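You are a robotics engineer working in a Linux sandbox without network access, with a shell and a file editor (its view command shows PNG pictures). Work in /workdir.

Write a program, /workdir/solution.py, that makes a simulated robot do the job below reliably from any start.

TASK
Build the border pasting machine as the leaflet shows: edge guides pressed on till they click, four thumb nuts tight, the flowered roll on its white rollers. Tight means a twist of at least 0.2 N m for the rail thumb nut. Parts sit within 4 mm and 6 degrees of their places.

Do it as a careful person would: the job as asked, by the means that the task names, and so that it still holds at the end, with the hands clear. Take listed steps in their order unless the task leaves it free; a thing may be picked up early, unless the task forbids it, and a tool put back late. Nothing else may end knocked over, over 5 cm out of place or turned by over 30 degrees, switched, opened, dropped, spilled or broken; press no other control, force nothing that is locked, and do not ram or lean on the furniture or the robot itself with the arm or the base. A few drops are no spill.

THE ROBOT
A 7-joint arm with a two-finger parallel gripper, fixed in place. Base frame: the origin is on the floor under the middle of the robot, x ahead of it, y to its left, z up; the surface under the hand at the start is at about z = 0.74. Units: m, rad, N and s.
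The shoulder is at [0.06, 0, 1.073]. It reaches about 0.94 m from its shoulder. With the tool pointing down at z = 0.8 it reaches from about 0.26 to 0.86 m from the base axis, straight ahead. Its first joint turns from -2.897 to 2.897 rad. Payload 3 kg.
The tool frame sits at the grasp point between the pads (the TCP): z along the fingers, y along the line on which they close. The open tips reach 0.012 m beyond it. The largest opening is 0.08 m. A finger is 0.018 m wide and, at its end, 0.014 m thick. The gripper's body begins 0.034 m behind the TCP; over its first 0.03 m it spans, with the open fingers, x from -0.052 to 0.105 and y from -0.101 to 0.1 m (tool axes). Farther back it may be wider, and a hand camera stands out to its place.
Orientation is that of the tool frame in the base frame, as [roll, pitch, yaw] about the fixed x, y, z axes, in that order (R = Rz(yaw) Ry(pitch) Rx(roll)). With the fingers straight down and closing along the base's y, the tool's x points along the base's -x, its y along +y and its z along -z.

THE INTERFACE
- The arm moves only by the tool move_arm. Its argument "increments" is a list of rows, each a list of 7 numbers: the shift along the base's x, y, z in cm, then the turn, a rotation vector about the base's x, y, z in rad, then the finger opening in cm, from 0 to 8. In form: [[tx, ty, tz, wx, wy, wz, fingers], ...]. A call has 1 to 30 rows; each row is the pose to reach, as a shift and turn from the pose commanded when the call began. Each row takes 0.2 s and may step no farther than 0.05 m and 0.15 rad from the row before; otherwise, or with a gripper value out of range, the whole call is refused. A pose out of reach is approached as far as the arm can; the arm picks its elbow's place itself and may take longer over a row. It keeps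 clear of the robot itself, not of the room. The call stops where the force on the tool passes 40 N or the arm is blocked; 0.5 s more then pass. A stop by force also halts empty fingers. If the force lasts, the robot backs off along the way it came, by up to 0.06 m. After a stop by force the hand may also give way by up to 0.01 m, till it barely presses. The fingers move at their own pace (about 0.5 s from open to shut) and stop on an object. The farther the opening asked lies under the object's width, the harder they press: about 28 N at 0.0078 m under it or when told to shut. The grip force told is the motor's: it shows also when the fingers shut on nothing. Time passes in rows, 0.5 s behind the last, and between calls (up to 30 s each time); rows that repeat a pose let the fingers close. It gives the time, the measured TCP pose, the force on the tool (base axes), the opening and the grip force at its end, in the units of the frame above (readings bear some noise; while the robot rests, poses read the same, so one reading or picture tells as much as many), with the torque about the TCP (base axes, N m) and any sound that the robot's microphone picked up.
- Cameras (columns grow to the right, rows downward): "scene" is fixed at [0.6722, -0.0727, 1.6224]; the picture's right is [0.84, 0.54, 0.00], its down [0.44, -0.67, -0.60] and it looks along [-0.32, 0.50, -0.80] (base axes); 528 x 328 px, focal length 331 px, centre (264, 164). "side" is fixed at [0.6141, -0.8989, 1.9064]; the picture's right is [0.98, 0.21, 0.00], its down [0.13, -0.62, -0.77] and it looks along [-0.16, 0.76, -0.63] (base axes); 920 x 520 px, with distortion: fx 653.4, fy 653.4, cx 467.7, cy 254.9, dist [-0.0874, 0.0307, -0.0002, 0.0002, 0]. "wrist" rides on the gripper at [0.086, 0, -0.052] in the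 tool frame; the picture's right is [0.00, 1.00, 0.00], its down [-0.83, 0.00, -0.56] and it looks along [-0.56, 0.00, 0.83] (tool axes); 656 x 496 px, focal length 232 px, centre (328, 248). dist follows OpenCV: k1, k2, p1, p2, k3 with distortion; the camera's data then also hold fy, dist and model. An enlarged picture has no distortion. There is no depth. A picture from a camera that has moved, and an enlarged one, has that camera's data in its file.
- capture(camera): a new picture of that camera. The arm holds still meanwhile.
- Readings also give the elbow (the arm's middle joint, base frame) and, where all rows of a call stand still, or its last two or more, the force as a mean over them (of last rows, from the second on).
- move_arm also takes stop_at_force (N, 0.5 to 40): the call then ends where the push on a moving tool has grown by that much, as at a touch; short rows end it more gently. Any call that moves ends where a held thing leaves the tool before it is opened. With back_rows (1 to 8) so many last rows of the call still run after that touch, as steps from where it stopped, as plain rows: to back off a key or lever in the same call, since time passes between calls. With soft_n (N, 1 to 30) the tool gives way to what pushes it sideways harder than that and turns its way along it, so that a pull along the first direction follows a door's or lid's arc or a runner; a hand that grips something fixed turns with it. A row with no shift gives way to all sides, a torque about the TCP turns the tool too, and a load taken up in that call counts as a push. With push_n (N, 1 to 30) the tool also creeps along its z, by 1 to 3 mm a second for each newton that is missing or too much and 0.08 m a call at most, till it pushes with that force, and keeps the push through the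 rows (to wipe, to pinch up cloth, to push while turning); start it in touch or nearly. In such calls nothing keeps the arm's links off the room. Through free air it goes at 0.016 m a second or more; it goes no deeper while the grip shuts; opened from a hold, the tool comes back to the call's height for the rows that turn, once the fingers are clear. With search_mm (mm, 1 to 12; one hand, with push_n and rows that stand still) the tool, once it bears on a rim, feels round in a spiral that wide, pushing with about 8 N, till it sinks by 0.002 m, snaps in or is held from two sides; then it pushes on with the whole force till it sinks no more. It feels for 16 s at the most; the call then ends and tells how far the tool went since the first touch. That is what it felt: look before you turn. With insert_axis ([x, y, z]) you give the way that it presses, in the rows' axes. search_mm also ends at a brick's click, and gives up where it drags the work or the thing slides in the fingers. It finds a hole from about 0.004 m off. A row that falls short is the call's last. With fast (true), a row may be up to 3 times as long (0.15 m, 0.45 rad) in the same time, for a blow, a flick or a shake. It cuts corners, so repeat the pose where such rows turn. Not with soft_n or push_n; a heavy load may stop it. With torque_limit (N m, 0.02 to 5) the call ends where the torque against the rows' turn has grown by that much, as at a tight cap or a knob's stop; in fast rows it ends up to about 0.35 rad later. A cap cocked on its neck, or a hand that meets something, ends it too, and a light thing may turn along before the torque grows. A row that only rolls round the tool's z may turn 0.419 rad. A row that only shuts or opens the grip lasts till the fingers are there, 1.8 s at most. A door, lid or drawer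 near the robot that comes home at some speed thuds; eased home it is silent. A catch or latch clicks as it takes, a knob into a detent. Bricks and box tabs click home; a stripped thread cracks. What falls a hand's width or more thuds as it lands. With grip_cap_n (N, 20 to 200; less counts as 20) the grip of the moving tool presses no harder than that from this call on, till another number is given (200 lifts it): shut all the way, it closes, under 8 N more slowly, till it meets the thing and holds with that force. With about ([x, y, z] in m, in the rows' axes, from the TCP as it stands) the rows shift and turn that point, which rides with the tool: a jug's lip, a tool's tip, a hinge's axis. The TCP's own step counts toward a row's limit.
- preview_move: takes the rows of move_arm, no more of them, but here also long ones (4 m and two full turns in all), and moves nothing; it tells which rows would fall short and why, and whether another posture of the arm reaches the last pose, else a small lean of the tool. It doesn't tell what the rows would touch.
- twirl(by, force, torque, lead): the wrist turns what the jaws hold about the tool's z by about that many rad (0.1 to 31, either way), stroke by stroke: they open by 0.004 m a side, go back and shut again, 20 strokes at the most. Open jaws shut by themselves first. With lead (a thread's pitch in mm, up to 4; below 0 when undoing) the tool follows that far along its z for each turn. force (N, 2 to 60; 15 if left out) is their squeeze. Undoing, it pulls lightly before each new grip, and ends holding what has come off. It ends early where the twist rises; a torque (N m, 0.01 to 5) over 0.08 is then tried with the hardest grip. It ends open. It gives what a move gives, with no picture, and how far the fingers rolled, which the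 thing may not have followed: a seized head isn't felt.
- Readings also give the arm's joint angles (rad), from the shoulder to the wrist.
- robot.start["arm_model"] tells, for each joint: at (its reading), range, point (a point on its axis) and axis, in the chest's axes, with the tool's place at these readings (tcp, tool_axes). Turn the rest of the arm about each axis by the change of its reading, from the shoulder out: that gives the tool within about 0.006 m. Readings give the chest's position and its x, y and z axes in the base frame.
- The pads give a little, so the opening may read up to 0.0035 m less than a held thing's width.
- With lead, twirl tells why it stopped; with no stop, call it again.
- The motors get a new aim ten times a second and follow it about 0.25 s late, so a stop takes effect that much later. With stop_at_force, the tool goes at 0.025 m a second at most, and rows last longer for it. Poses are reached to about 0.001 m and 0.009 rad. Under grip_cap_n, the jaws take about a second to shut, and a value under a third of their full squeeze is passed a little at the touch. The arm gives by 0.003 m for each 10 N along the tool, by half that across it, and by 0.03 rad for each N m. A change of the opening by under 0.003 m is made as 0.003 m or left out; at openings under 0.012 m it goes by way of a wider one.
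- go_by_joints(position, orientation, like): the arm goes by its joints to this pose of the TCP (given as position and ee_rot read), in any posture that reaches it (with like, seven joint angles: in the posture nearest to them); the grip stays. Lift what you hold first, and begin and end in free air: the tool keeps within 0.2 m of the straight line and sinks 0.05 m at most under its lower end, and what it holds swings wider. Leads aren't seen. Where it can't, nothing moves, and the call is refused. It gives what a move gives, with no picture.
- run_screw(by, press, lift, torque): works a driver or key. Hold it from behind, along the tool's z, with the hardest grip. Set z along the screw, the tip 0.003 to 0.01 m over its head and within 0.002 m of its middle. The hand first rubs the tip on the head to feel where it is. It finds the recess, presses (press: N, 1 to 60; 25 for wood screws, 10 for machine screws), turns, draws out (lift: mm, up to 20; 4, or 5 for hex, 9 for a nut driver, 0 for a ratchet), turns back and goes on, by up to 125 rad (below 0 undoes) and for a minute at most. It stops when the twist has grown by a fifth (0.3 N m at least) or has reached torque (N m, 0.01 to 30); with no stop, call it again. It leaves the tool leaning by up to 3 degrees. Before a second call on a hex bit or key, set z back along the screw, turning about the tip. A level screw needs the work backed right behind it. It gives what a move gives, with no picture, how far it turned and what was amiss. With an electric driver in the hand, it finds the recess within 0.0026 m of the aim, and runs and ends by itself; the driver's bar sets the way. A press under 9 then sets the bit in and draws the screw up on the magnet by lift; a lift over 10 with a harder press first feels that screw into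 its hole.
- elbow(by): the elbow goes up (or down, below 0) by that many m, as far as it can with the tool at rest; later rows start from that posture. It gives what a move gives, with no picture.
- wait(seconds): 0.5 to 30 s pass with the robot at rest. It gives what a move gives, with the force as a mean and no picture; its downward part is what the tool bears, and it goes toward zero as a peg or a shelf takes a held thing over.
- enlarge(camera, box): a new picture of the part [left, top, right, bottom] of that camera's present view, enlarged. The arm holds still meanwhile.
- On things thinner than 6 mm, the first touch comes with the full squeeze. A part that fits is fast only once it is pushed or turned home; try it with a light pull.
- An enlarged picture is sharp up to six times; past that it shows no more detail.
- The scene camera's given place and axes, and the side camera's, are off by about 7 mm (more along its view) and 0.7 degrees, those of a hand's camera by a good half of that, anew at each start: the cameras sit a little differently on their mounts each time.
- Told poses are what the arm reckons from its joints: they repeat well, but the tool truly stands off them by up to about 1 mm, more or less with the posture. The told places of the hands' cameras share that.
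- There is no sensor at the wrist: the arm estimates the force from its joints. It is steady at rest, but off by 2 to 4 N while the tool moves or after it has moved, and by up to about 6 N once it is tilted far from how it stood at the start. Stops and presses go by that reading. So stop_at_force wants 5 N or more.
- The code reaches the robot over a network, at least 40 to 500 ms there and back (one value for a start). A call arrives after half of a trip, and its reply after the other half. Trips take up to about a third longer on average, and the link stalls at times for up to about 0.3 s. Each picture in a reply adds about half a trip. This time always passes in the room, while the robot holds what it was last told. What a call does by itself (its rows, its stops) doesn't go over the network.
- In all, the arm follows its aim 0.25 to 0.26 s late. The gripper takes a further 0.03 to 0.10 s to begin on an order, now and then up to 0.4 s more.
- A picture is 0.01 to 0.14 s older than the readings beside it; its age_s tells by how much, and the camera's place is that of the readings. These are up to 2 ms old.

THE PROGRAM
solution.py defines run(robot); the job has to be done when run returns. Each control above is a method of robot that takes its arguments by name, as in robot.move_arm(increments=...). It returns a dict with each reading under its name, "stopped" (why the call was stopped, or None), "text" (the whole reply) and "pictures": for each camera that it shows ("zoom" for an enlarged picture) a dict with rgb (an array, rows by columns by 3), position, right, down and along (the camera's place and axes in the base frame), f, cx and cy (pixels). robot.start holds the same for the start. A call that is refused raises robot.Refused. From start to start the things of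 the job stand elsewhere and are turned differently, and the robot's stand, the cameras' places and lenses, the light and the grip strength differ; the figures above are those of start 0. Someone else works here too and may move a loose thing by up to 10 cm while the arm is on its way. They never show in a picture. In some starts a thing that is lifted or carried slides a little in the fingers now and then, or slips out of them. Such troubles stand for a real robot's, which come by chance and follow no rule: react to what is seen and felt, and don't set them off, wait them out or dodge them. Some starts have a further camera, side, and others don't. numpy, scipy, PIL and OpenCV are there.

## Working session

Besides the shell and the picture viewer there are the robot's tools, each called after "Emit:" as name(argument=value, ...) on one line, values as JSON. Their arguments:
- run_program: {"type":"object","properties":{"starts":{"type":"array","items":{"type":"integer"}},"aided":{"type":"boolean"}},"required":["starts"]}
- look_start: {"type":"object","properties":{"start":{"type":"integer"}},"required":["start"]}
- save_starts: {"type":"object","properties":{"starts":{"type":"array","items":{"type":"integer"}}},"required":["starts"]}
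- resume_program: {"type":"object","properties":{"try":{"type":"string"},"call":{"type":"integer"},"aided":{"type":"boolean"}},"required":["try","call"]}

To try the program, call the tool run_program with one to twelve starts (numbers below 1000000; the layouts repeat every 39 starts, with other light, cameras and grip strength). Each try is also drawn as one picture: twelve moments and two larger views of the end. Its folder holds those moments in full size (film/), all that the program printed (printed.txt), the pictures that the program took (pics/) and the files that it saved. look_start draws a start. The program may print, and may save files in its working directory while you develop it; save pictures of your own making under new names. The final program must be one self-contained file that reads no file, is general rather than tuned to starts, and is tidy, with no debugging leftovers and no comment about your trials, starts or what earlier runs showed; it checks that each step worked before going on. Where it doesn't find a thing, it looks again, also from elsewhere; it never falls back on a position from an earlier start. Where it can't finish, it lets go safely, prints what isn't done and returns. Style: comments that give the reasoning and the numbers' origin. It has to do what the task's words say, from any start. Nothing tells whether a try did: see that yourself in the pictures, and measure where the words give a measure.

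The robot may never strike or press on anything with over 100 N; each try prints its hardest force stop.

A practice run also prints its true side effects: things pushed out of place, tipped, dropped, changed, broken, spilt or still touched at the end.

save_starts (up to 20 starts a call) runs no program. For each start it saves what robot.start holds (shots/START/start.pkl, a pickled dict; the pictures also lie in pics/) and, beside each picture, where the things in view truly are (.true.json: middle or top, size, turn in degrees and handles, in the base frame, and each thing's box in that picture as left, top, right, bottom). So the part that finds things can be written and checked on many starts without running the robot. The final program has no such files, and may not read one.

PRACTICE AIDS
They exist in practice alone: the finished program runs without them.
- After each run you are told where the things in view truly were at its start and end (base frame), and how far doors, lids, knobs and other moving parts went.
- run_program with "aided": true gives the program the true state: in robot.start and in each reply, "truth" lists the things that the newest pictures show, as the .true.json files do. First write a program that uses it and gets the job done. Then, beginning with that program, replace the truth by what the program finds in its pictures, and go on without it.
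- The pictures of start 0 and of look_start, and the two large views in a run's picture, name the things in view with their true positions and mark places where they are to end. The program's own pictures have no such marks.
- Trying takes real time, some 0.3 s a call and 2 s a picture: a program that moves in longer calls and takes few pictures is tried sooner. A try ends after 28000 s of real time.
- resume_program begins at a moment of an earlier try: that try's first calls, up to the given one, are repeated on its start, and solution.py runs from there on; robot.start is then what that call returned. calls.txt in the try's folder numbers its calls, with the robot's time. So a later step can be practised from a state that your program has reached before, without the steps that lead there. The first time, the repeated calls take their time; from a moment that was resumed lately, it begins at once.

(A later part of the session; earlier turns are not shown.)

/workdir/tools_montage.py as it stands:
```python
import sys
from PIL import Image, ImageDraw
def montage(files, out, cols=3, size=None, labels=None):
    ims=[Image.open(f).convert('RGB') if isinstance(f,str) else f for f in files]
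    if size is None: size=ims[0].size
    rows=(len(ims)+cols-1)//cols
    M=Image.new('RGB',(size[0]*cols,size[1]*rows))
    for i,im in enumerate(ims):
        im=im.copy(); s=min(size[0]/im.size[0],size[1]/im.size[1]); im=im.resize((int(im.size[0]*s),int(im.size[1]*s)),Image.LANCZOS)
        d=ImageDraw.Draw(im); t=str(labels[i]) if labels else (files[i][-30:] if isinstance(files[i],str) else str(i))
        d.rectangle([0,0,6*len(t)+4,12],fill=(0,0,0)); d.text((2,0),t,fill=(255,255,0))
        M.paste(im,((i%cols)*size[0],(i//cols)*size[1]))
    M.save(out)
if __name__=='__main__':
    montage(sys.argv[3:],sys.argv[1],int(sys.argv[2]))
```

```bash
cd /workdir && cat src/50*.py src/60*.py
```

```text
# ---------------------------------------------------------------- choosing grips

HOVER = 28.0  # the fingers come and go along their length, from this far
WIDE = 58.0   # the opening that turns round a lying guide with room for it to roll
HAND_CORNERS = np.vstack([corners for shape in (PALM, FITTINGS) for corners, _ in shape.solids])


def slant_costs(tools):
    """A cost for the lean of each of these tool poses: infinite where the hand's body would be
    in the bench or the fingers lie flatter than 18 degrees."""
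    lean = np.arccos(np.clip(-tools[..., 2, 2], -1, 1))
    lowest = (tools[..., 2, :3] @ HAND_CORNERS.T).min(-1) + tools[..., 2, 3]
    return np.where((lean < 72 * DEG) & (lowest > BENCH + 4), lean / (10 * DEG), np.inf)


def comings(part, grip):
    return (part.pose @ part.kind.twins[:, None] @ grip.comings).reshape(-1, 4, 4)


class Hold:
    """A pose of the hand at a part, with the opening at which the fingers come or go."""

    def __init__(self, cost, tool, opening):
        self.cost, self.tool, self.opening = cost, tool, opening


class Move:
    """A part is taken in a grip and set down in a stance over a place."""

    def __init__(self, cost, grip, pick, put, place, stance):
        self.cost, self.grip, self.pick, self.put, self.place, self.stance = cost, grip, pick, put, place, stance
        self.halt = self.onward = None  # these stay None where the place is the part's seat


class Planner(Survey):
    """Chooses grips that are free and in reach where a part lies and where it is to go."""

    daring = 0.0  # by how much the hand may cut into the room that it keeps as a rule
    failed = ()   # poses of the tool at which the fingers met something unseen or got no hold

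    def wrist_cost(self, tool):
        """How far the last joint is from the middle of its range, as a share of a half turn."""
        turn = self.arm.azimuth(tool[:3, 3]) - tilt_and_yaw(tool)[1] + np.pi
        return abs(wrap(turn - self.arm.limits[:, 6].mean())) / np.pi

    def hold(self, thing, tool, width, plays, things):
        """The hand on a (shape, pose), with the best of these plays beside each finger. Its cost
        tells how cramped it is there. None where it can't be."""
        both = [*things, thing]
        openings = np.clip(width + 2 * np.array(plays), 13, 80)  # under 12 the fingers first open wider
        if room(tool, openings[-1], things, 0, every=9) < -self.daring or not self.reachable(tool):  # the quick tests
            return None
        free, opening = max((room(tool, opening, both, 3), opening) for opening in openings)
        for back in (0.3, 0.6, 1.0):
            if free > -self.daring:
                free = min(free, room(tool @ pose(None, -back * HOVER * Z), opening, both, 3))
        above = tool @ pose(None, -HOVER * Z)
        if free <= -self.daring or not self.reachable(above) or not self.reachable(shifted(above, 40 * Z)):
            return None
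        hidden = not self.in_sight(above, tool[:3, 3], things)
        return Hold(0.7 * max(0, 3 - free) + 1.5 * hidden + self.wrist_cost(tool) ** 2, tool, opening)

    def best_pick(self, part, grip, things):
        if grip is part.held:
            return Hold(0, self.arm.tool, self.arm.opening)
        tools = comings(part, grip)
        costs, best = slant_costs(tools), None
        for failed in self.failed:  # a grip within 12 mm and 25 degrees of one that failed comes last
            costs += 6 * ((np.linalg.norm(tools[:, :3, 3] - failed[:3, 3], axis=1) < 12)
                          & (np.abs(tools[:, :3, 1] @ failed[:3, 1]) > 0.9) & (tools[:, :3, 2] @ failed[:3, 2] > 0.9))
        bounds = costs + [self.wrist_cost(tool) ** 2 if cost < np.inf else 0 for tool, cost in zip(tools, costs)]
        for i in np.argsort(bounds):
            if bounds[i] >= (best.cost - 0.1 if best else np.inf):
                break
            pick = self.hold((part.kind.shape, part.pose), tools[i], grip.width, (6, 4, 2.5), things)
            if pick and (best is None or costs[i] + pick.cost < best.cost):
                best = Hold(costs[i] + pick.cost, pick.tool, pick.opening)
        return best

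    def best_move(self, part, grips, stances, places, picks):
        """The best move that sets a part down at one of the (cost, pose) places, in one of the
        (cost, pose) stances over it. `picks` keeps what is found out about each grip."""
        kind, things = part.kind, self.things(part)
        near = around(part.pose[:3, 3], 300, things)
        highest = max((place for _, place in places), key=lambda place: place[2, 3])
        options, best, tried = [], None, 0
        for grip in grips:
            least = 0 if grip is part.held else grip.cost + slant_costs(comings(part, grip)).min()
            for cost, stance in stances:
                costs = cost + slant_costs(highest @ stance @ kind.twins @ grip.tool)
                steepest = np.argsort(costs)[:2 if len(places) > 20 else None]  # open spots come in all headings
                options += [(least + costs[i], costs[i], grip, stance @ kind.twins[i])
                            for i in steepest if least + costs[i] < np.inf]
        for bound, more, grip, stance in sorted(options, key=lambda option: option[0]):
            if best and best.cost <= bound + 0.1 or tried > (300 if best else 4000):  # 4000 take half a minute
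                break
            if grip not in picks:
                picks[grip] = self.best_pick(part, grip, near)
            if picks[grip] is None:
                continue
            for cost, place in sorted(places, key=lambda p: p[0] + self.wrist_cost(p[1] @ stance @ grip.tool)):
                tried += 1
                put = self.hold((kind.shape, place @ stance), place @ stance @ grip.tool, grip.width, (4, 2.5), things)
                if put:
                    cost += grip.cost + picks[grip].cost + more + put.cost
                    if best is None or cost < best.cost:
                        best = Move(cost, grip, picks[grip], put, place, stance)
                    break
        return best

    def open_spots(self, part, halt):
        """(cost, pose) on the bench and the boards where there is most room for a part to rest."""
        things, boards, (area, half) = self.things(part), self.boards.items(), self.top
        sides = np.abs(apply(halt.rest, part.kind.skin)[:, :2]).max(0) + 10
        footing = rings(range(6, 47, 8), 0) if halt.rolls else patch(*zip(-sides, sides), 0, 8)  # fingers go round one
        elbow_room = np.vstack([rings((30, 50, 75, 100), 15), rings((80, 115), 55)])  # the fingers' and the body's

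        def raised(points):
            return gaps(np.c_[points[:, :2], np.full(len(points), BENCH + BOARD_TOP / 2)], boards, 1) < 0

        def bears(place):
            points = apply(place, footing)
            return raised(points).all() == raised(points).any() and gaps(points + 6 * Z, things).min() > 5

        grid = level_grid(area, half - 60, 20).reshape(-1, 2)
        spots = np.c_[grid, BENCH + BOARD_TOP * raised(grid)]
        spots = spots[np.abs(self.distance_out(spots) - 550) < 190]
        costs = [8 * (gaps(spot + elbow_room, things) < 6).mean() + abs(self.distance_out(spot) - 570) / 100
                 + np.linalg.norm(spot - part.pose[:3, 3]) / 600
                 + 4 * any(np.linalg.norm(spot - tool[:3, 3]) < 60 for tool in self.failed) for spot in spots]
        found = []
        for cost, spot in sorted(zip(costs, spots), key=lambda pair: pair[0]):
            if len(found) < 110 and all(np.linalg.norm(spot - place[:3, 3]) > 55 for _, place in found):
                found += [(cost, place) for yaw in range(0, 360, 30) for place in [flat(*spot, yaw * DEG)] if bears(place)]
        return found

    def turn_about(self, part, move):
        """The open hand's way from a part that it has laid on its side to the grip of the next move:
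        upright, with the tips 4 over the ground, and round it. None where that isn't free."""
        first, last = move.put.tool, move.onward.pick.tool
        low = (move.place @ move.stance)[:3, 3] + (TIP + 4 - part.kind.half[0]) * Z
        ends = [leaning(0 * Z, tilt_and_yaw(tool)[1], low) for tool in (first, last)]
        roll = self.arm.posture(last)[6] - self.arm.posture(first)[6]
        way, things = self.arm.sweep(*ends, roll, 30), around(low, 250, self.things(part))
        return way if all(room(tool, WIDE, things) > 1 for tool in [shifted(first, 6 * Z), *way]) else None

    def plan(self, part, seat, depth=None):
        """The next move toward a seat in the frame. A part that can't go there in one grip is
        first set down in the nearest of its halfway stances that it can be brought to."""
        kind, picks = part.kind, {}
        grips = [part.held] if part.held else kind.grips
        move = self.best_move(part, grips, kind.seatings, [(0, self.frame @ seat)], picks)
        for level, halt in enumerate(kind.halts[:depth]):
            move = move or self.plan_halt(part, halt, picks, lambda: self.plan(part, seat, level))
        return move

    def plan_aside(self, part, halts=None):
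        """A move that leaves a part at rest on an open spot, if need be turned just as it is."""
        kind, picks, move = part.kind, {}, None
        as_it_is = on_the_flat(kind.shape, self.place_of(part)[:3, :3])
        for halt in halts or [*(halt for halt in kind.halts if not halt.places), as_it_is]:
            onward = (lambda: self.plan_aside(part, kind.halts[:1])) if halt.rolls else None
            move = move or self.plan_halt(part, halt, picks, onward)
        return move

    def plan_halt(self, part, halt, picks, onward):
        """A move that brings a part to a halt from which `onward`, if given, finds a next move."""
        kind, was, held = part.kind, part.pose, part.held
        places = [(0, self.frame @ place) for place in halt.places] or self.open_spots(part, halt)
        grips = [held] if held else kind.grips + kind.turning_grips
        for _ in range(48):
            move = self.best_move(part, grips, halt.stances, places, picks) if places else None
            if move is None:
                break
            move.halt = halt
            if onward is None:
                return move
            part.pose, part.held = kind.squared(move.place @ halt.rest), None
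            move.onward = onward()
            part.pose, part.held = was, held
            if move.onward and (not halt.rolls or self.turn_about(part, move)):
                return move
            places = [(cost, place) for cost, place in places if place is not move.place]
        return None

    def make_way(self, part):
        """A neighbour that keeps the fingers from a part, and the move that takes it away."""
        def can_be_taken(without):
            gone = [other.pose for other in without]
            things = [thing for thing in around(middle, 300, self.things(part)) if not any(thing[1] is p for p in gone)]
            return any(self.best_pick(part, grip, things) for grip in part.kind.grips + part.kind.turning_grips)

        def gap(other):
            return gaps(middle[None], [(other.kind.shape, other.pose)], 200)[0]

        middle = part.pose[:3, 3]
        neighbours = sorted((other for other in self.loose() if other is not part and gap(other) < 130), key=gap)
        if can_be_taken(neighbours) and not can_be_taken([]):
            for other in [other for other in neighbours if can_be_taken([other])] + neighbours:
                move = self.plan_aside(other)
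                if move:
                    return other, move
        return None


# ---------------------------------------------------------------- taking and setting down

TOUCH = 7.0  # N; the force reading itself wanders by up to 4 N while the arm moves
SLIDES = [pose(spin(Y * turn * DEG), (x, 0, z))  # ways in which a thing can slide between flat pads
          for x, z, turn in [*itertools.product((0, -6, 6), (0, 5, 10), (0,)),
                             *itertools.product((0,), (0, 6), (-6, 6, -14, 14, -25, 25))]]


def box_round(shape, where, margin):
    low, high = shape.bounds[:, 0].min(0), shape.bounds[:, 1].max(0)
    return apply(where, corners_round((low + high) / 2, (high - low) / 2 + margin))


class Hands(Planner):
    """Carries out moves. What it is about to touch, it first measures with the hand turned as it
    will be at the touch: the arm's own errors are then the same in both, and cancel."""

    def come_over(self, above, check):
        """Go to the pose that `above` gives, by way of one that has the camera over the fingers'
        aim, and `check` at each. The two pictures' rays meet at 35 degrees, which tells the depth."""
        views = []
        for aside, back in [(65, 35), (65, 70), (60, 110), (30, 60)]:
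            over = above() @ pose(None, (-aside, 0, -back))
            if self.clear(over, self.things(), 13) and self.reachable(over):
                self.travel(over)
                check(views)
                break
        self.travel(above())
        check(views)

    def check_part(self, part, views):
        """Add a picture of a loose part to the views, and measure it and its board in them."""
        kind = part.kind
        views.append(self.picture(box_round(kind.shape, part.pose, 18)))
        others = around(part.pose[:3, 3], 200, self.things(part)[1:])
        where, quality = fit(kind.shape, kind.colour, part.pose, views, 5, shift=2, turn=0.03, others=others, slack=0.15)
        if quality < SEEN:
            raise Mislaid(part, 'is not where it was')
        if len(views) > 1:  # one picture alone can mislead
            part.pose = kind.righted(where)
            for board, lying in around(where[:3, 3], 40, self.boards.items()):
                self.fit_board(board, [lying], views, slack=0.15, **NUDGED)

    def check_frame(self, views):
        """Add a picture of the frame to the views, and measure it in them."""
        views.append(self.picture(box_round(FRAME, self.frame, 6)))
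        if not self.fit_frame(views):
            self.find_frame_again()
            raise Trouble('the frame is not where it was')

    def find_frame_again(self):
        self.follow_frame([view for view in [self.overview(*self.frame[:2, 3])] if view])

    def fit_frame(self, views, slack=0.15):
        others = [(part.kind.shape, self.place_of(part)) for part in self.parts if part is not self.load]
        where, quality = fit(FRAME, 'green', standing(self.frame), views, 6,
                             others=around(self.frame[:3, 3], 250, others), slack=slack, **NUDGED)
        if quality > FRAME_SEEN:
            self.frame = where
        return quality > FRAME_SEEN

    def holding(self):
        """Whether the fingers are as far apart as their load is wide. The pads give by up to 3.5,
        and on nothing they shut to 0."""
        width = self.load.held.width
        return max(1.2, width - 4.5) < self.arm.width < width + 2.5

    def load_view(self):
        view = self.camera.picture(box_round(self.load.kind.shape, self.place_of(self.load), 14))
        if not self.holding():
            raise Mislaid(self.load, 'has slipped out of the fingers')
        return view

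    def fit_load(self, shape, view, slides, shift, turn):
        """The load's pose and the fit's quality, for the likeliest of these slides in the fingers."""
        tool, was = self.arm.tool, self.place_of(self.load)

        def merit(found):  # of two that fit alike, the lesser slide is the likelier
            slid = difference(found[0], was)
            return found[1] - 0.005 * np.linalg.norm(slid[:3]) - 0.002 * np.linalg.norm(slid[3:]) / DEG

        return max((fit(shape, self.load.kind.colour, tool @ slide @ inv(tool) @ was, [view], 3, shift=shift,
                        turn=(0.02, turn, 0.02), axes=tool[:3, :3], slack=0.01) for slide in slides), key=merit)

    def learn_grip(self):
        """Keep the look of the load as it sits in the fingers, before it is lifted."""
        kind, grip, view = self.load.kind, self.load.held, self.load_view()
        where, quality = self.fit_load(kind.shape, view, SLIDES[:1], (1, 0.3, 1), 0.02)
        if quality > SEEN:
            grip.tool, grip.imprint = inv(where) @ self.arm.tool, Imprint(view, kind.shape, kind.colour, where)

    def check_grip(self):
        """Measure how the load sits in the hand, where it may have slid."""
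        kind, grip, view = self.load.kind, self.load.held, self.load_view()
        for shape, least in [(grip.imprint, SEEN + 0.1), (kind.shape, SEEN)][grip.imprint is None:]:
            where, quality = self.fit_load(shape, view, SLIDES, (2, 0.3, 2), 0.05)
            if apply(where, grip.tool[:3, 3])[2] > self.arm.tool[2, 3] + 1:  # nothing slides upward
                where, quality = self.fit_load(shape, view, SLIDES[:1], (2, 0.3, 0.05), 0.05)
            if quality > least:
                grip.tool = inv(where) @ self.arm.tool
                return
        if not grip.given_up:
            raise Mislaid(self.load, 'is not seen in the hand')

    def feel_to(self, tool, stride=1.5):
        """Go straight to a pose so slowly that a touch stops the arm within 2 mm, despite its lag.
        Gives how far it stopped short."""
        way = unit(tool[:3, 3] - self.arm.aim[:3, 3])
        self.arm.follow([tool, tool], stride=stride, stop_at_force=TOUCH)
        return (tool[:3, 3] - self.arm.tool[:3, 3]) @ way

    def reach_in(self, tool):
        """Bring the open fingers down to a pose. Tells whether they got there."""
        arm = self.arm
        arm.follow([tool @ pose(None, (2 - HOVER) * Z)] * 2)
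        if self.feel_to(tool, 2) > 2.5:
            return False
        if arm.stopped:
            arm.follow([shifted(arm.tool, 0.6 * Z)] * 2)  # so that the tips don't drag as they close
        return True

    def fetch(self, part, move):
        arm = self.arm
        on_part = inv(part.pose) @ move.pick.tool
        arm.opening = move.pick.opening
        self.come_over(lambda: part.pose @ on_part @ pose(None, -HOVER * Z), lambda views: self.check_part(part, views))
        tool = part.pose @ on_part
        if room(tool, arm.opening, self.things(part), 0) < -1 - self.daring:
            raise Trouble(f'the {part.kind.name} lies otherwise than was planned for')
        if not self.reach_in(tool):
            self.failed += (tool,)
            raise Mislaid(part, 'could not be reached by the fingers')
        self.grasp(part, move, tool)

    def catch(self, part, move):
        """Let go of a part that has been laid on its side, and take it for the next move. It would
        roll off by some 5 mm a second, so the fingers stay down and turn across it at once."""
        arm, way, pick = self.arm, self.turn_about(part, move), move.onward.pick
        self.let_go(WIDE if way else move.put.opening)
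        if not way or not arm.follow([way[0], *way[::4], way[-1]], turn=0.42, fast=True):
            raise Mislaid(part, 'could not be taken anew')
        arm.set_opening(pick.opening)
        if not arm.follow([pick.tool] * 2, stride=3):
            raise Mislaid(part, 'could not be reached by the fingers')
        self.grasp(part, move.onward, pick.tool)

    def grasp(self, part, move, tool):
        """Close the fingers, which have come to about this pose, on a part."""
        arm = self.arm
        part.held, self.load = Grip(move.grip.tool @ inv(tool) @ arm.tool, move.grip.width, 0), part
        arm.set_opening(move.grip.width - 9)  # the full squeeze comes at 7.8 under the width
        if not self.holding():
            self.failed += (tool,)
            self.let_go(move.pick.opening)
            raise Mislaid(part, 'did not come between the fingers')
        self.learn_grip()

    def lift(self):
        """Raise the load straight up till it is clear of everything."""
        arm, part, things, start = self.arm, self.load, self.things(), self.arm.aim
        rises = [shifted(start, rise * Z) for rise in range(5, 120, 5)]
        above = next((tool for tool in rises if self.clear(tool, things, 6)), rises[-1])
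        if not arm.follow([above, above], stride=8) and self.holding():  # it is caught on something
            self.feel_to(start)
            self.let_go(arm.width + 8)
            raise Mislaid(part, 'could not be lifted')

    def workable(self, goal, move):
        """Whether the hand, as it now holds its load, can set it down at a goal."""
        tool = goal @ self.load.held.tool
        return room(tool, move.put.opening, self.things(), 0) > -1 - self.daring and self.reachable(tool)

    def bring_over(self, part, move):
        """Carry the load to just over its place. Gives the pose that it is to take there."""
        arm, things = self.arm, self.things()
        self.lift()
        self.check_grip()
        goal = move.place @ move.stance
        rise = next(rise for rise in range(10, 200, 2) if gaps(apply(goal, part.kind.skin) + rise * Z, things, 8).min() >= 8)
        if move.halt is None or move.halt.places:
            in_frame = inv(self.frame) @ goal
            self.come_over(lambda: shifted(self.frame @ in_frame @ part.held.tool, rise * Z), self.check_frame)
            goal = self.frame @ in_frame
        else:
            self.travel(shifted(goal @ part.held.tool, rise * Z))
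        self.check_grip()
        if not self.workable(goal, move):
            raise Trouble(f'the {part.kind.name} has slid too far in the fingers')
        arm.follow([shifted(goal @ part.held.tool, (rise - 2) * Z)] * 2)
        return goal

    def let_go(self, opening):
        part = self.load
        part.pose, part.held, self.load = self.place_of(part), None, None
        self.arm.set_opening(opening)

    def back_off(self):
        self.arm.follow([self.arm.aim @ pose(None, -HOVER * Z)] * 2, stride=8)
```

```bash
cd /workdir && cat src/70*.py; cat x_log.py x_run.py x_try.py build.py
```

```text
# ---------------------------------------------------------------- fixing parts in their seats

PINNED = {GUIDE: 1.7, NUT: 6.0}  # how far over its seat each meets its catch or its thread
PITCH = 1.0                      # of the studs, which are M6
TIGHT = 0.2                      # N m, as the task says


class Fitter(Hands):
    """Lowers parts into their places, presses them home and screws them down."""

    def lower(self, goal, early=0.0):
        """Lower the load till it is at its goal, or `early` over it where it goes onto a pin."""
        arm, tool = self.arm, goal @ self.load.held.tool
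        short = self.feel_to(shifted(tool, max(0.0, early - 4) * Z)) + max(0.0, early - 4)
        if early and short > early + 3 and self.holding():  # it stands on the pin's top
            arm.send([arm.aim] * 3, push_n=8, search_mm=3, insert_axis=[0, 0, -1])
            short = (arm.tool - tool)[2, 3]
        if not self.holding():
            raise Mislaid(self.load, 'has slipped out of the fingers')
        if short > (early + 3 if early else 6):  # it may have slid that far unseen; a rib of the floor is 8 high
            self.failed += (tool,)
            raise Trouble(f'the {self.load.kind.name} met something {short:.0f} mm over its place')

    def clicked(self):
        return any('snap' in sound or 'click' in sound for sound in self.arm.heard)

    def press(self, lowest):
        """Press down till a click is heard. The arm gives, so each step of 2 mm adds some 5 N; it
        would stop by itself at 40 N."""
        arm = self.arm
        for _ in range(10):
            if self.clicked() or arm.force[2] > 35 or arm.tool[2, 3] < lowest:
                break
            arm.follow([shifted(arm.aim, -2 * Z)], stride=1)
        arm.follow([arm.tool] * 2)

    def press_on(self, part, move, goal):
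        """Press an edge guide onto its peg. If it slides in the fingers first, their tips push it."""
        arm = self.arm
        self.press(goal[2, 3] + part.held.tool[2, 3] - 3)
        self.let_go(move.put.opening)
        self.back_off()
        if not self.clicked():
            tips = pose(arm.aim[:3, :3], goal[:3, 3] + (part.kind.half[2] + TIP) * Z)
            arm.set_opening(0)
            self.feel_to(tips)
            self.press(tips[2, 3] - 2)
            self.back_off()
        if not self.clicked():
            raise Mislaid(part, 'did not click')

    def screw_on(self, part, move, goal):
        """Run a nut down its stud and tighten it. It takes 38 rad, of which one call does 17."""
        arm, twist = self.arm, 0.0
        self.let_go(move.put.opening)
        for count in range(5):
            arm.note(arm.robot.twirl(by=31, lead=PITCH, torque=TIGHT + 0.05))
            arm.aim, arm.opening = arm.tool, arm.width
            twist = self.tighten() if arm.stopped or count >= 2 else 0.0
            if twist >= TIGHT:
                break
        part.pose = goal
        self.back_off()
        if twist < TIGHT:
            raise Mislaid(part, f'took a twist of only {twist:.2f} N m')

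    def tighten(self):
        """Turn the nut between the fingers with the hardest grip; gives the twist that it took.
        The pads bite best once in every 30 degrees, so they go round by more than that. The twist
        counts from what the open hand reads as it turns, which is the friction of its own joints."""
        arm, opening = self.arm, self.arm.opening

        def twists(count):
            for _ in range(count):
                arm.send([arm.aim @ pose(spin(0.04 * Z))])
                yield arm.twist

        arm.follow([arm.aim @ pose(spin(min(0, 0.9 - arm.joints[6]) * Z))])  # room for the last joint
        idle = np.mean([*twists(5)])
        arm.set_opening(0)
        readings = [*twists(16)]
        print('   tighten', round(idle, 2), r1(readings, 2), arm.robot.wait(seconds=0.5)['finger_force'])
        arm.set_opening(opening)
        return max(readings) - idle


# ---------------------------------------------------------------- the job

STUDS = np.array([(x, y, WALL_TOP) for x in (-STUD_X, STUD_X) for y in (-STUD_Y, STUD_Y)])
WALL_GRIPS = [grip.or_turned(Z, (0, 180), grip.tool[:3, 3])  # between the slots, where no part is in the way
              for grip in pinches([(x, y, WALL_TOP) for x in (2, -67, 97) for y in (-STUD_Y, STUD_Y)], 10, (13,), (0,))]
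FARTHEST = 790.0  # from the shoulder; pointing straight down, the tool reaches 800


class Job(Fitter):
    def in_frame(self, point):
        return np.all(np.abs(apply(inv(self.frame), point)[:2]) < (HALF_LENGTH, WALL_OUT + 5))

    def way_nearer(self):
        """A free slide of the frame that brings all its studs 15 mm within reach, if they aren't in reach."""
        studs = apply(self.frame, STUDS)
        excess = self.distance_out(studs).max() - FARTHEST
        inward = self.arm.azimuth(studs[self.distance_out(studs).argmax()]) + np.pi
        things = [*self.fixtures[1:], *self.boards.items(), *((part.kind.shape, part.pose) for part in self.loose())]
        foot = apply(self.frame, border(HALF_LENGTH, 80, 5))
        for turn in np.array([0, 20, -20, 40, -40, 55, -55]) * DEG if excess > 0 else ():
            slide = toward(inward + turn) * (excess + 15) / np.cos(turn)
            if all(gaps(foot + share * slide, things).min() > 2 for share in (0.25, 0.5, 0.75, 1)):
                return slide
        return None

    def draw_frame_near(self):
        """A nut can only be turned from straight above, so the frame is drawn up by a wall if need be."""
        arm, things, slide, self.daring = self.arm, self.things(), self.way_nearer(), 0.0
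        holds = [self.hold((FRAME, self.frame), self.frame @ tool, grip.width, (4, 2.5), things)
                 for grip in WALL_GRIPS for tool in grip.comings] if slide is not None else []
        for hold in sorted(filter(None, holds), key=lambda hold: hold.cost + self.distance_out(hold.tool[:3, 3]) / 200)[:1]:
            on_frame, arm.opening = inv(self.frame) @ hold.tool, hold.opening
            self.come_over(lambda: self.frame @ on_frame @ pose(None, -HOVER * Z), self.check_frame)
            if self.reach_in(self.frame @ on_frame):
                arm.set_opening(0)
                start = arm.tool
                arm.follow([shifted(arm.aim, slide)] * 2, stride=3)
                self.frame = shifted(self.frame, arm.tool[:3, 3] - start[:3, 3])
                arm.set_opening(hold.opening)
            self.back_off()
            self.find_frame_again()

    def choose(self, kind, seat):
        """The part that is easiest to bring to a seat, or else one that is in its way, and that
        part's next move. One that is in the hand or has fallen into the frame goes first."""
        if self.load and (self.load.kind is not kind or self.load.held.given_up):
            return self.load, self.aside()
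        parts = [self.load] if self.load else self.loose(kind)
        parts = [part for part in parts if self.in_frame(part.pose[:3, 3])] or parts
        for self.daring in (0.0, 0.8, 1.6):
            for depth in range(len(kind.halts) + 1):
                plans = [(part, move) for part in parts for move in [self.plan(part, seat, depth)] if move]
                if plans:
                    return min(plans, key=lambda plan: plan[1].cost)
            for plan in filter(None, map(self.make_way, () if self.load else parts)):
                return plan
        if self.load:
            return self.load, self.aside()
        raise Trouble(f'no {kind.name} was found that the fingers can get at')

    def aside(self):
        """A move that sets the load down on an open spot."""
        for self.daring in (0.0, 1.6):
            move = self.plan_aside(self.load)
            if move:
                return move
        raise Trouble(f'there is no room to set the {self.load.kind.name} down')

    def carry(self, part, move):
        """Carry out a move. Tells whether the part has come to its seat."""
        goal, early = move.place @ move.stance, 0 if move.halt else PINNED.get(part.kind, 0)
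        off = part.pose[:3, 3] - goal[:3, 3]
        on_pin = early and self.load is None and np.linalg.norm(off[:2]) < 3 and off[2] < early + 3
        if self.load is None:
            self.fetch(part, move)
        if not on_pin:  # pulling at one that is would lift the whole frame
            self.arm.heard = []
            goal = self.bring_over(part, move)
            self.lower(goal, early)
        if early:
            (self.press_on if part.kind is GUIDE else self.screw_on)(part, move, goal)
            return True
        if move.onward and move.halt.rolls:
            self.catch(part, move)
            return self.carry(part, move.onward)
        self.let_go(move.put.opening)
        self.back_off()
        if move.halt:
            part.pose = part.kind.squared(move.place @ move.halt.rest)
            self.find_again(part)
        return move.halt is None

    def check_seat(self, part, seat):
        """Measure a part against its seat; the limits leave room for the measurement's own error."""
        kind, part.pose = part.kind, self.frame @ seat
        views = self.close_views(part, 60)
        self.fit_frame(views, 0.7)
        goal = self.frame @ seat
        part.pose, quality = fit(kind.shape, kind.colour, goal, views, 4, shift=2, turn=0.03, others=self.things(part)[1:])
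        off = difference(part.pose, goal)
        if kind.axis is not None:
            off[3:] = np.cross(off[3:], goal[:3, :3] @ kind.axis)
        if quality < SEEN or np.linalg.norm(off[:3]) > 3.2 or np.linalg.norm(off[3:]) > 4.5 * DEG:
            raise Mislaid(part, 'is not in its place')
        part.seat = seat

    def get_clear(self):
        """Draw the hand back along its fingers, or lift its load, till it is free to travel."""
        arm = self.arm
        arm.aim = arm.tool
        if self.load and not self.holding():
            self.let_go(arm.width + 20)
        if self.load:
            self.lift()
        elif not self.clear(arm.tool, self.things(), 13):
            self.back_off()

    def recover(self, trouble):
        """Get free, and look for the part that was lost track of."""
        load, lost = self.load, trouble.part if isinstance(trouble, Mislaid) else None
        self.get_clear()
        if self.load:
            self.load.held.troubles += 1
        elif lost or load:
            self.find_again(lost or load)

    def build_in(self, kind, seat):
        """Go on till a part of this kind is in this seat. A trouble leads to a new look and plan,
        and every third one to a look round the whole bench."""
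        trouble, troubles, looks = None, 0, [0, 60, -60]
        for _ in range(20):
            try:
                if trouble:
                    trouble, last = None, trouble
                    self.recover(last)
                while self.load is None and looks and (self.missing(kind) or troubles >= 3):
                    troubles = 0
                    self.look_round(looks.pop(0))
                if self.load is None:
                    self.draw_frame_near()
                part, move = self.choose(kind, seat)
                if self.carry(part, move):
                    return self.check_seat(part, seat)
            except Trouble as new:
                trouble, troubles = new, troubles + 1
                print(f'{kind.name}: {trouble}')
                if troubles > 5:
                    break
        raise Trouble(f'the {kind.name} could not be built in')

    def stand_clear(self):
        """Leave the hand empty and well over everything."""
        for _ in range(3):
            try:
                self.get_clear()
                if self.load:
                    self.load.held.troubles += 2
                    self.carry(self.load, self.aside())
            except Trouble as trouble:
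                print(f'Clearing the hand: {trouble}')
        if self.load:  # with no open spot to be had, it is lowered onto what lies under it
            self.feel_to(shifted(self.arm.aim, (BENCH - self.arm.aim[2, 3]) * Z))
            self.let_go(self.arm.width + 8)
            self.back_off()
        self.arm.follow([shifted(self.arm.aim, max(0, BENCH + TALLEST - self.arm.aim[2, 3]) * Z)])


def run(robot):
    job, todo = Job(robot), list(STEPS)
    try:
        job.take_stock()
        while todo:
            job.build_in(*todo[0])
            todo.pop(0)
        print('The machine is built.')
    except (Trouble, robot.Refused) as trouble:
        print(f'Stopped: {trouble}. Not built in:', ', '.join(kind.name for kind, _ in todo))
    try:
        job.stand_clear()
    except (Trouble, robot.Refused) as trouble:
        print(f'The hand could not be taken clear: {trouble}')
# ---- development only
import pickle, time, sys
LOG = {'n': 0, 'truth': {}, 'quiet': False, 'tools': {}}
import builtins
def print(*a, **k):
    line = ' '.join(map(str, a))
    with open('log.txt', 'a') as f: f.write(line + '\n')
    if line.startswith(('The ', 'Stopped', 'calls')): builtins.print(line[:200])
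def r1(v, n=1): return np.round(np.asarray(v, float), n).tolist()
KEYS = ('time', 'position', 'ee_rot', 'contact', 'moment', 'gripper', 'finger_', 'joint', 'elbow', 'chest')
class Spy:
    def __init__(self, robot): self.robot, self.start = robot, robot.start
    def __getattr__(self, name):
        def call(**k):
            r = getattr(self.robot, name)(**k); LOG['n'] += 1
            for t in r.get('truth', ()): LOG['truth'][(t['name'], tuple(np.round(t['centre'], 2)))] = t
            if name == 'enlarge':
                LOG['pic'] = LOG['n']; LOG['tools'][LOG['n']] = LOG['last']; pickle.dump(LOG['tools'], open('tools.pkl', 'wb'))
            if 'position' in r: LOG['last'] = (r['position'], r['ee_rot'], r['gripper_width'])
            if name == 'enlarge': pass
            elif 'position' in r and name != 'wait':
                opts = {a: b for a, b in k.items() if a != 'increments'}
                if set(opts) - {'stop_at_force'} or r['stopped'] or 'heard' in r['text']:
                    print(f"   #{LOG['n']} {name} rows={len(k.get('increments', ()))} {opts} t={r['time']:.0f} z={r['position'][2]*1000:.1f} F={r1(r['contact_force'])} w={r['gripper_width']*1000:.1f} q3={r['joint angles'][2]:.2f} {str(r['stopped'] or '')[:90]}", [l for l in r['text'].split('\n') if ':' not in l or l.startswith('heard') or name == 'twirl' and not l.startswith(KEYS)] or '')
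            return r
        return call
_fit = fit
def fit(shape, colour, where, views, *a, **k):
    w, q = _fit(shape, colour, where, views, *a, **k)
    caller = sys._getframe(1).f_code.co_name
    if caller not in ('<genexpr>', '<listcomp>', 'samples', 'take_stock', 'stand_frame', 'check_grip', 'follow_frame'):
        ax = k.get('axes', np.eye(3)); d = difference(w, where)
        print(f"   fit {caller} {colour} pic{LOG.get('pic')} n={len(views)} q={q:.2f} d={r1(d[:3] @ ax)} r={r1(d[3:] @ ax / DEG)}")
        if LOG.get('draw') and caller != 'recognise':
            for i, v in enumerate(views):
                im = np.clip(v.rgb, 0, 255).astype(np.uint8).copy(); e = Edges(v, shape, colour, w, 1.0, k.get('others', ()))
                for p in (e.pixels if e.count else ()): cv2.circle(im, (int((p[0]-.5)*16), int((p[1]-.5)*16)), 14, (255, 0, 255), -1, cv2.LINE_AA, 4)
                cv2.imwrite(f"fit_{LOG.get('pic'):04d}_{i}_{caller}.jpg", im[..., ::-1])
    return w, q
def desc(h):
    t, y = tilt_and_yaw(h.tool); l = h.tool[:3, :3].T @ t
    return '[%.1f x%d y%d o%d]' % (h.cost, round(l[0] / DEG), round(l[1] / DEG), h.opening)
def dump(b, name):
    shapes = {id(s): n for n, s in dict(BENCH_SLAB=BENCH_SLAB, LEAFLET=LEAFLET, ROLLER_BOARD=ROLLER_BOARD, RAIL_BOARD=RAIL_BOARD).items()}
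    pickle.dump(dict(n=LOG['n'], frame=b.frame, top=b.top, mount=b.camera.mount, seat=b.camera.seat, balance=b.camera.balance, opening=b.arm.opening,
                     boards=[(shapes[id(s)], w) for s, w in b.boards.items()], fixtures=[(shapes.get(id(s)) or s.solids[0][0], w) for s, w in b.fixtures],
                     parts=[(KINDS.index(p.kind), p.pose, p.seat) for p in b.parts]), open(name, 'wb'))
def restore(b, st):
    b.frame, b.top = st['frame'], st['top']; b.camera.mount, b.camera.seat, b.camera.balance = st['mount'], st['seat'], st['balance']
    b.fixtures = [(globals()[s] if isinstance(s, str) else Shape().solid(s), w) for s, w in st['fixtures']]; b.parts = []; b.arm.opening = st['opening']
    b.boards = {globals()[s]: w for s, w in st['boards']}
    for k, w, seat in st['parts']:
        b.parts.append(Part(KINDS[k], w)); b.parts[-1].seat = seat

_fit_load = Hands.fit_load
def fit_load(self, shape, view, slides, shift, turn):
    w, q = _fit_load(self, shape, view, slides, shift, turn); d = difference(inv(self.arm.tool) @ w, inv(self.load.held.tool))
    how = 'learn' if shift[0] == 1 else ('imprint' if isinstance(shape, Imprint) else 'model') + ('' if shift[2] == 2 else '-fixed')
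    print(f"   grip pic{LOG['pic']} q={q:.2f} d={r1(d[:3])} r={r1(d[3:] / DEG)} w={self.arm.width:.1f} {how}")
    return w, q
Hands.fit_load = fit_load
_fit_board = Survey.fit_board
def fit_board(self, board, guesses, views, **k):
    was = self.boards.get(board); _fit_board(self, board, guesses, views, **k)
    if was is not None and self.boards[board] is not was: print('   board', r1(difference(self.boards[board], was)[[0, 1, 5]] * [1, 1, 57.3]))
Survey.fit_board = fit_board
_picture = Camera.picture
def picture(self, points):
    LOG['view'] = _picture(self, points); return LOG['view']
Camera.picture = picture

def resume(robot, d, s, w, cls=None):
    class F: start = pickle.load(open(f'/workdir/shots/{s % 39}/start.pkl', 'rb'))
    b = (cls or Hands)(F); b.arm.robot = Spy(robot); b.arm.note(b.arm.robot.wait(seconds=0.5)); b.arm.aim = b.arm.tool
    restore(b, pickle.load(open(f'/workdir/runs/{d}/{w}', 'rb'))); return b
_choose = Job.choose
def choose(self, kind, seat):
    t = time.time(); part, m = _choose(self, kind, seat)
    kind = part.kind; print(kind.name, 'g%.1f' % m.grip.cost, desc(m.pick), desc(m.put), ('halt%d' % (kind.halts.index(m.halt) if m.halt in kind.halts else 9)) if m.halt else 'seat', 'daring', self.daring, 'call', LOG['n'], '%.0fs' % (time.time() - t), 'at', r1(part.pose[:3, 3], 0))
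    return part, m
Job.choose = choose
_build_in = Job.build_in
def build_in(self, kind, seat):
    i = [k for k, s in enumerate(STEPS) if s[1] is seat][0]
    dump(self, 'w_stock.pkl' if i == 0 else f'w_{i}.pkl'); print(f'== step {i} {kind.name} from call', LOG['n'])
    if i == 0: print('   stock', {k.name: self.missing(k) for k in KINDS if self.missing(k)}, 'boards', len(self.boards), 'fixtures', len(self.fixtures), 'mount', r1(difference(self.camera.mount, np.eye(4)) * [1, 1, 1, 57.3, 57.3, 57.3]))
    _build_in(self, kind, seat)
Job.build_in = build_in
_way_nearer = Job.way_nearer
def way_nearer(self):
    s = _way_nearer(self); r = self.distance_out(apply(self.frame, STUDS)).max()
    if r > FARTHEST: print('draw: r %.0f' % r, s if s is None else r1(s), 'call', LOG['n'])
    return s
Job.way_nearer = way_nearer
_lower = Fitter.lower
def lower(self, goal, early=0.0):
    try: _lower(self, goal, early)
    finally: print('   lowered', r1(difference(self.arm.tool, goal @ self.load.held.tool)[:3]), 'F', r1(self.arm.force))
Fitter.lower = lower
_run = run
def run(robot):
    spy = Spy(robot); spy.Refused = robot.Refused; t = time.time()
    _run(spy); print('calls', LOG['n'], 'real %.0f s' % (time.time() - t))
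def run(robot):
    b = resume(robot, '018_start0', 0, 'w_9.pkl', Job)
    for kind, seat in STEPS[10:]: b.build_in(kind, seat)
    b.stand_clear()
import glob,sys
src=''.join(open(f).read() for f in sorted(glob.glob('/workdir/src/*.py')))
open('/workdir/core.py','w').write(src)
extra=''.join('\n\n'+open(f).read() for f in sys.argv[1:])
open('/workdir/solution.py','w').write(src+extra)
```

View /workdir/v/m.png

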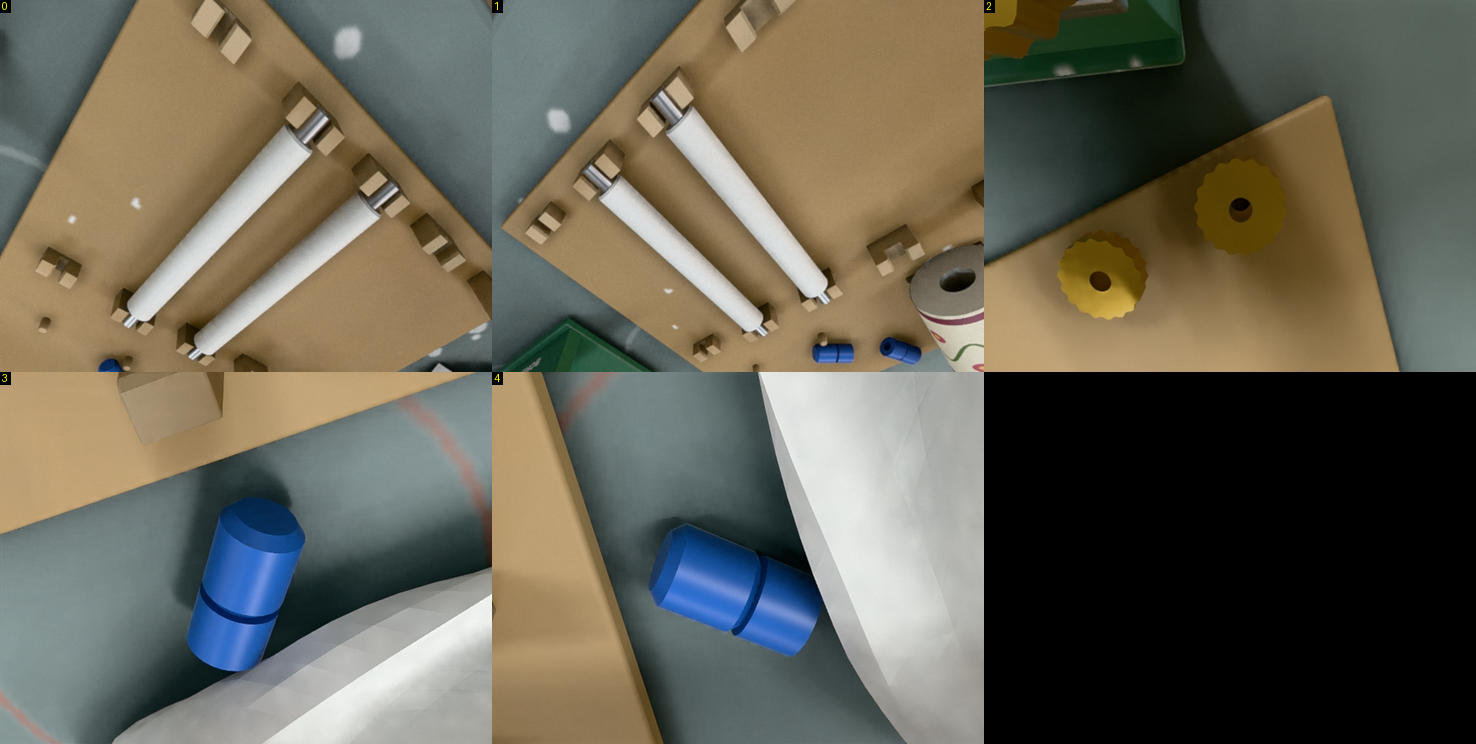

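```bash
cd /workdir && cat offline.py t_why.py t_world.py runview.py; tail -40 runs/027_start40/log.txt | cut -c1-200
```

```text
from runview import *
exec(open('x_log.py').read().split('_fit = fit')[0]); del print; exec('def desc'+open('x_log.py').read().split('def desc')[1].split('_check_grip =')[0])
def world(d,w='w_stock.pkl',cls=None):
    s=int(d.split('start')[1])%39
    class F: start=pickle.load(open(f'/workdir/shots/{s}/start.pkl','rb'))
    b=(cls or Planner)(F); restore(b,pickle.load(open(f'runs/{d}/{w}','rb'))); return b
def plot(b,out=None,scale=1.0,centre=None,size=(900,700),extra=()):
    im=np.full((size[1],size[0],3),255,np.uint8); c=b.frame[:2,3] if centre is None else np.array(centre[:2])
    P=lambda p:np.int32((np.asarray(p)[...,:2]-c)*[scale,-scale]+np.array(size)/2)
    for sh,w in b.things()[1:]+list(extra):
        for cs,_ in sh.solids: cv2.polylines(im,[cv2.convexHull(P(apply(w,cs)))],True,(0,0,0) if sh is not FRAME else (0,128,0),1)
    for p in b.parts:
        if p.kind.axis is Z: cv2.line(im,P(p.pose[:3,3]),P(apply(p.pose,25*Z)),(255,0,0),1)
    cv2.circle(im,P([60,0]),6,(0,0,255),-1)
    if out: Image.fromarray(im).save(out)
    return im
def boards_over(R,b,n):
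    if n not in R.files: n=min(R.files,key=lambda k:abs(k-n))
    v=R(n); im=R.raw(n).copy()
    for sh,w in b.boards.items():
        for cs,_ in sh.solids:
            top=apply(w,cs[cs[:,2]>1][[0,1,3,2]])
            seg=np.vstack([np.linspace(top[i],top[(i+1)%4],60) for i in range(4)]); seg=seg[v.depth(seg)>20]
            for p in v.project(seg):
                if abs(p).max()<3000: cv2.circle(im,(int(p[0]),int(p[1])),1,(255,0,255),-1)
    return im
from t_world import *
import collections
def why(b,part,grips):
    things=around(part.pose[:3,3],300,b.things(part)); names={id(k.shape):k.name for k in KINDS}; names.update({id(LEAFLET):'leaflet',id(FRAME):'frame',id(BENCH_SLAB):'bench',id(ROLLER_BOARD):'rboard',id(RAIL_BOARD):'lboard'})
    C=collections.Counter(); best=[]
    for g in grips:
        tools=comings(part,g); cs=slant_costs(tools)
        for t,c in zip(tools,cs):
            if c==np.inf: continue
            o=max(13,g.width+5)
            rs={names.get(id(s),'cloth'):room(t,o,[(s,w)],5) for s,w in things}
            if rs['bench']<-1.6: continue
            r=b.reachable(t) and b.reachable(shifted(t@pose(None,-HOVER*Z),40*Z))
            k=min(rs,key=rs.get)
            if r: C[k if rs[k]<0 else 'free']+=1; best.append((round(float(rs[k]),1),k,g.width,round(c*10)))
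    print('   ',dict(C),sorted(best)[::-1][:4])
if __name__=='__main__':
  W=worlds()
  for s in (3,10):
    b=at_step(W[s],6); p=b.loose(ROLL)[0]; print(s); why(b,p,ROLL.grips)
from offline import *
import sys
def worlds():
    seen={}
    for d in sorted(glob.glob('runs/0[2-9][0-9]_start*')):
        if d[5:8]>='025' and glob.glob(d+'/w_stock.pkl'): seen.setdefault(int(d.split('start')[1])%39,d[5:])
    return dict(sorted(seen.items()))
def at_step(d,i):
    b=world(d,'w_stock.pkl',Job)
    for kind,seat in STEPS[:i]:
        L=b.loose(kind)
        if L: L[0].seat=seat
    return b
def show_plan(m,kind):
    out=''
    while m:
        out+=f" g{m.grip.cost:.1f}w{m.grip.width:.0f} {desc(m.pick)}->{desc(m.put)}{('h%d'%kind.halts.index(m.halt) if m.halt in kind.halts else 'as') if m.halt else 'S'}"; m=m.onward if m.onward and m.onward.halt else None
    return out
if __name__=='__main__':
  W=worlds()
  for s in (map(int,sys.argv[1:]) if len(sys.argv)>1 else W):
    b=at_step(W[s],6)
    for p in b.loose(GUIDE):
        t=time.time(); m=None
        for b.daring in (0,1.6):
            m=b.plan(p,STEPS[6][1])
            if m: break
            o=b.make_way(p)
            if o:
                print('   away:',o[0].kind.name,show_plan(o[1],o[0].kind)); was=o[0].pose; o[0].pose=o[1].place@o[1].stance; m=b.plan(p,STEPS[6][1]); o[0].pose=was
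                if m: break
        print(s,'r%d'%np.linalg.norm((p.pose[:3,3]-b.arm.points[0])[:2]),'d',b.daring,show_plan(m,GUIDE) or 'NONE','%.0fs'%(time.time()-t),flush=True)
    #(b.loose(ROLL)[0]); print('   roll',show_plan(m,ROLL))
from core import *
import core,dev,time,glob,pickle
from PIL import Image
from tools_montage import montage
from t_truth import truth
exec(open('dbg.py').read())
class Run:
    """Pictures of a run by the number in its printed log."""
    def __init__(s,d,state='w_stock.pkl'):
        d=d if '/' in d else 'runs/'+d
        s.d=d; s.st=pickle.load(open(state if '/' in state else d+'/'+state,'rb')); s.tools=pickle.load(open(d+'/tools.pkl','rb'))
        files=sorted(glob.glob(d+'/pics/*_zoom.png'),key=lambda f:int(f.split('/')[-1].split('_')[0]))
        s.files=dict(zip(s.tools,files[len(files)-len(s.tools):]))
    def __call__(s,n):
        st=s.st; v=View(dev.load(s.files[n]),st['balance']); p,r,w=s.tools[n]
        v.tool=pose(Rotation.from_euler('xyz',r).as_matrix(),np.array(p)*1000); v.told=v.tool@st['seat']; v.camera=v.told@st['mount']
        v.screens=[(fingers_shape(w*1000),v.tool),(PALM,v.tool)]; return v
    def raw(s,n): return np.array(Image.open(s.files[n]).convert('RGB'))
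    def parts(s,kind): return [w for k,w,_ in s.st['parts'] if KINDS[k] is kind]
def show(ims,out='v/m.png',cols=3,size=None,labels=None):
    montage([Image.fromarray(i) for i in ims],out,cols,size,labels)
if __name__=='__main__':
    import sys
    R=Run(sys.argv[1]); ns=[int(a) for a in sys.argv[2:]]; show([R.raw(n) for n in ns],cols=min(4,len(ns)),size=(492,372),labels=ns)
   fit recognise brass pic522 n=2 q=0.78 d=[-0.1, -0.1, 0.1] r=[-2.7, -2.9, 4.3]
   fit recognise brass pic528 n=2 q=0.83 d=[0.0, -0.0, -0.0] r=[-0.0, -0.1, 8.4]
   fit recognise brass pic534 n=2 q=0.76 d=[-0.0, 0.0, 0.1] r=[0.3, -0.2, 5.4]
   fit recognise white pic540 n=2 q=0.92 d=[0.0, -0.0, -0.0] r=[-3.9, 6.6, 0.0]
   fit recognise blue pic546 n=2 q=0.89 d=[-0.0, 0.0, -0.0] r=[0.6, -2.7, 0.0]
edge guide: no edge guide was found that the fingers can get at
edge guide: no edge guide was found that the fingers can get at
edge guide: no edge guide was found that the fingers can get at
   board [0.1, -0.6, 0.0]
   board [-1.0, 0.5, 0.0]
   fit recognise brass pic576 n=2 q=0.78 d=[0.0, 0.0, -0.0] r=[0.3, -0.1, 12.7]
   fit recognise white pic582 n=2 q=0.79 d=[-0.0, -0.0, 0.0] r=[0.0, 0.0, -0.0]
   fit recognise white pic588 n=2 q=0.77 d=[0.0, -0.0, 0.1] r=[0.0, -0.0, 0.0]
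   fit recognise brass pic594 n=2 q=0.77 d=[-0.2, -0.2, 0.4] r=[-0.7, -0.6, 1.4]
   fit recognise brass pic600 n=2 q=0.81 d=[-0.1, -0.1, 0.2] r=[-0.0, -0.0, 6.1]
   fit recognise brass pic606 n=2 q=0.77 d=[0.0, 0.0, -0.0] r=[0.1, -0.1, 7.7]
   fit recognise white pic612 n=2 q=0.93 d=[0.0, 0.0, -0.0] r=[-4.6, 8.0, 0.0]
   #613 elbow rows=0 {'by': 0.3} t=1276 z=905.2 F=[-0.1, 1.4, 2.7] w=58.1 q3=0.21  
   fit recognise blue pic619 n=2 q=0.88 d=[-0.0, -0.0, 0.0] r=[0.6, -3.2, -0.0]
edge guide: no edge guide was found that the fingers can get at
edge guide: no edge guide was found that the fingers can get at
edge guide: no edge guide was found that the fingers can get at
   board [0.7, 1.2, -0.1]
   board [1.1, 0.6, -0.0]
   fit recognise brass pic649 n=2 q=0.78 d=[0.0, 0.1, -0.1] r=[0.5, 0.1, 11.3]
   fit recognise white pic655 n=2 q=0.80 d=[-0.0, 0.0, -0.0] r=[-0.0, 0.0, -0.0]
   fit recognise white pic661 n=2 q=0.78 d=[-0.0, -0.0, 0.0] r=[-0.0, 0.0, -0.0]
   fit recognise brass pic667 n=2 q=0.74 d=[-0.1, 0.1, 0.1] r=[-1.5, -1.5, 2.7]
   fit recognise brass pic673 n=2 q=0.82 d=[-0.1, -0.0, 0.1] r=[-0.1, 0.1, 0.4]
   fit recognise brass pic679 n=2 q=0.77 d=[-0.1, 0.1, 0.0] r=[0.1, -0.0, 5.1]
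   fit recognise white pic685 n=2 q=0.93 d=[0.0, -0.0, -0.0] r=[-4.4, 7.6, 0.0]
   fit recognise blue pic691 n=2 q=0.89 d=[-0.0, -0.0, 0.0] r=[0.4, -2.2, -0.0]
edge guide: no edge guide was found that the fingers can get at
edge guide: no edge guide was found that the fingers can get at
edge guide: no edge guide was found that the fingers can get at
edge guide: no edge guide was found that the fingers can get at
edge guide: no edge guide was found that the fingers can get at
edge guide: no edge guide was found that the fingers can get at
Stopped: the edge guide could not be built in. Not built in: edge guide, rail, rail, thumb nut, thumb nut, thumb nut, thumb nut, flowered roll
calls 692 real 1833 s
```

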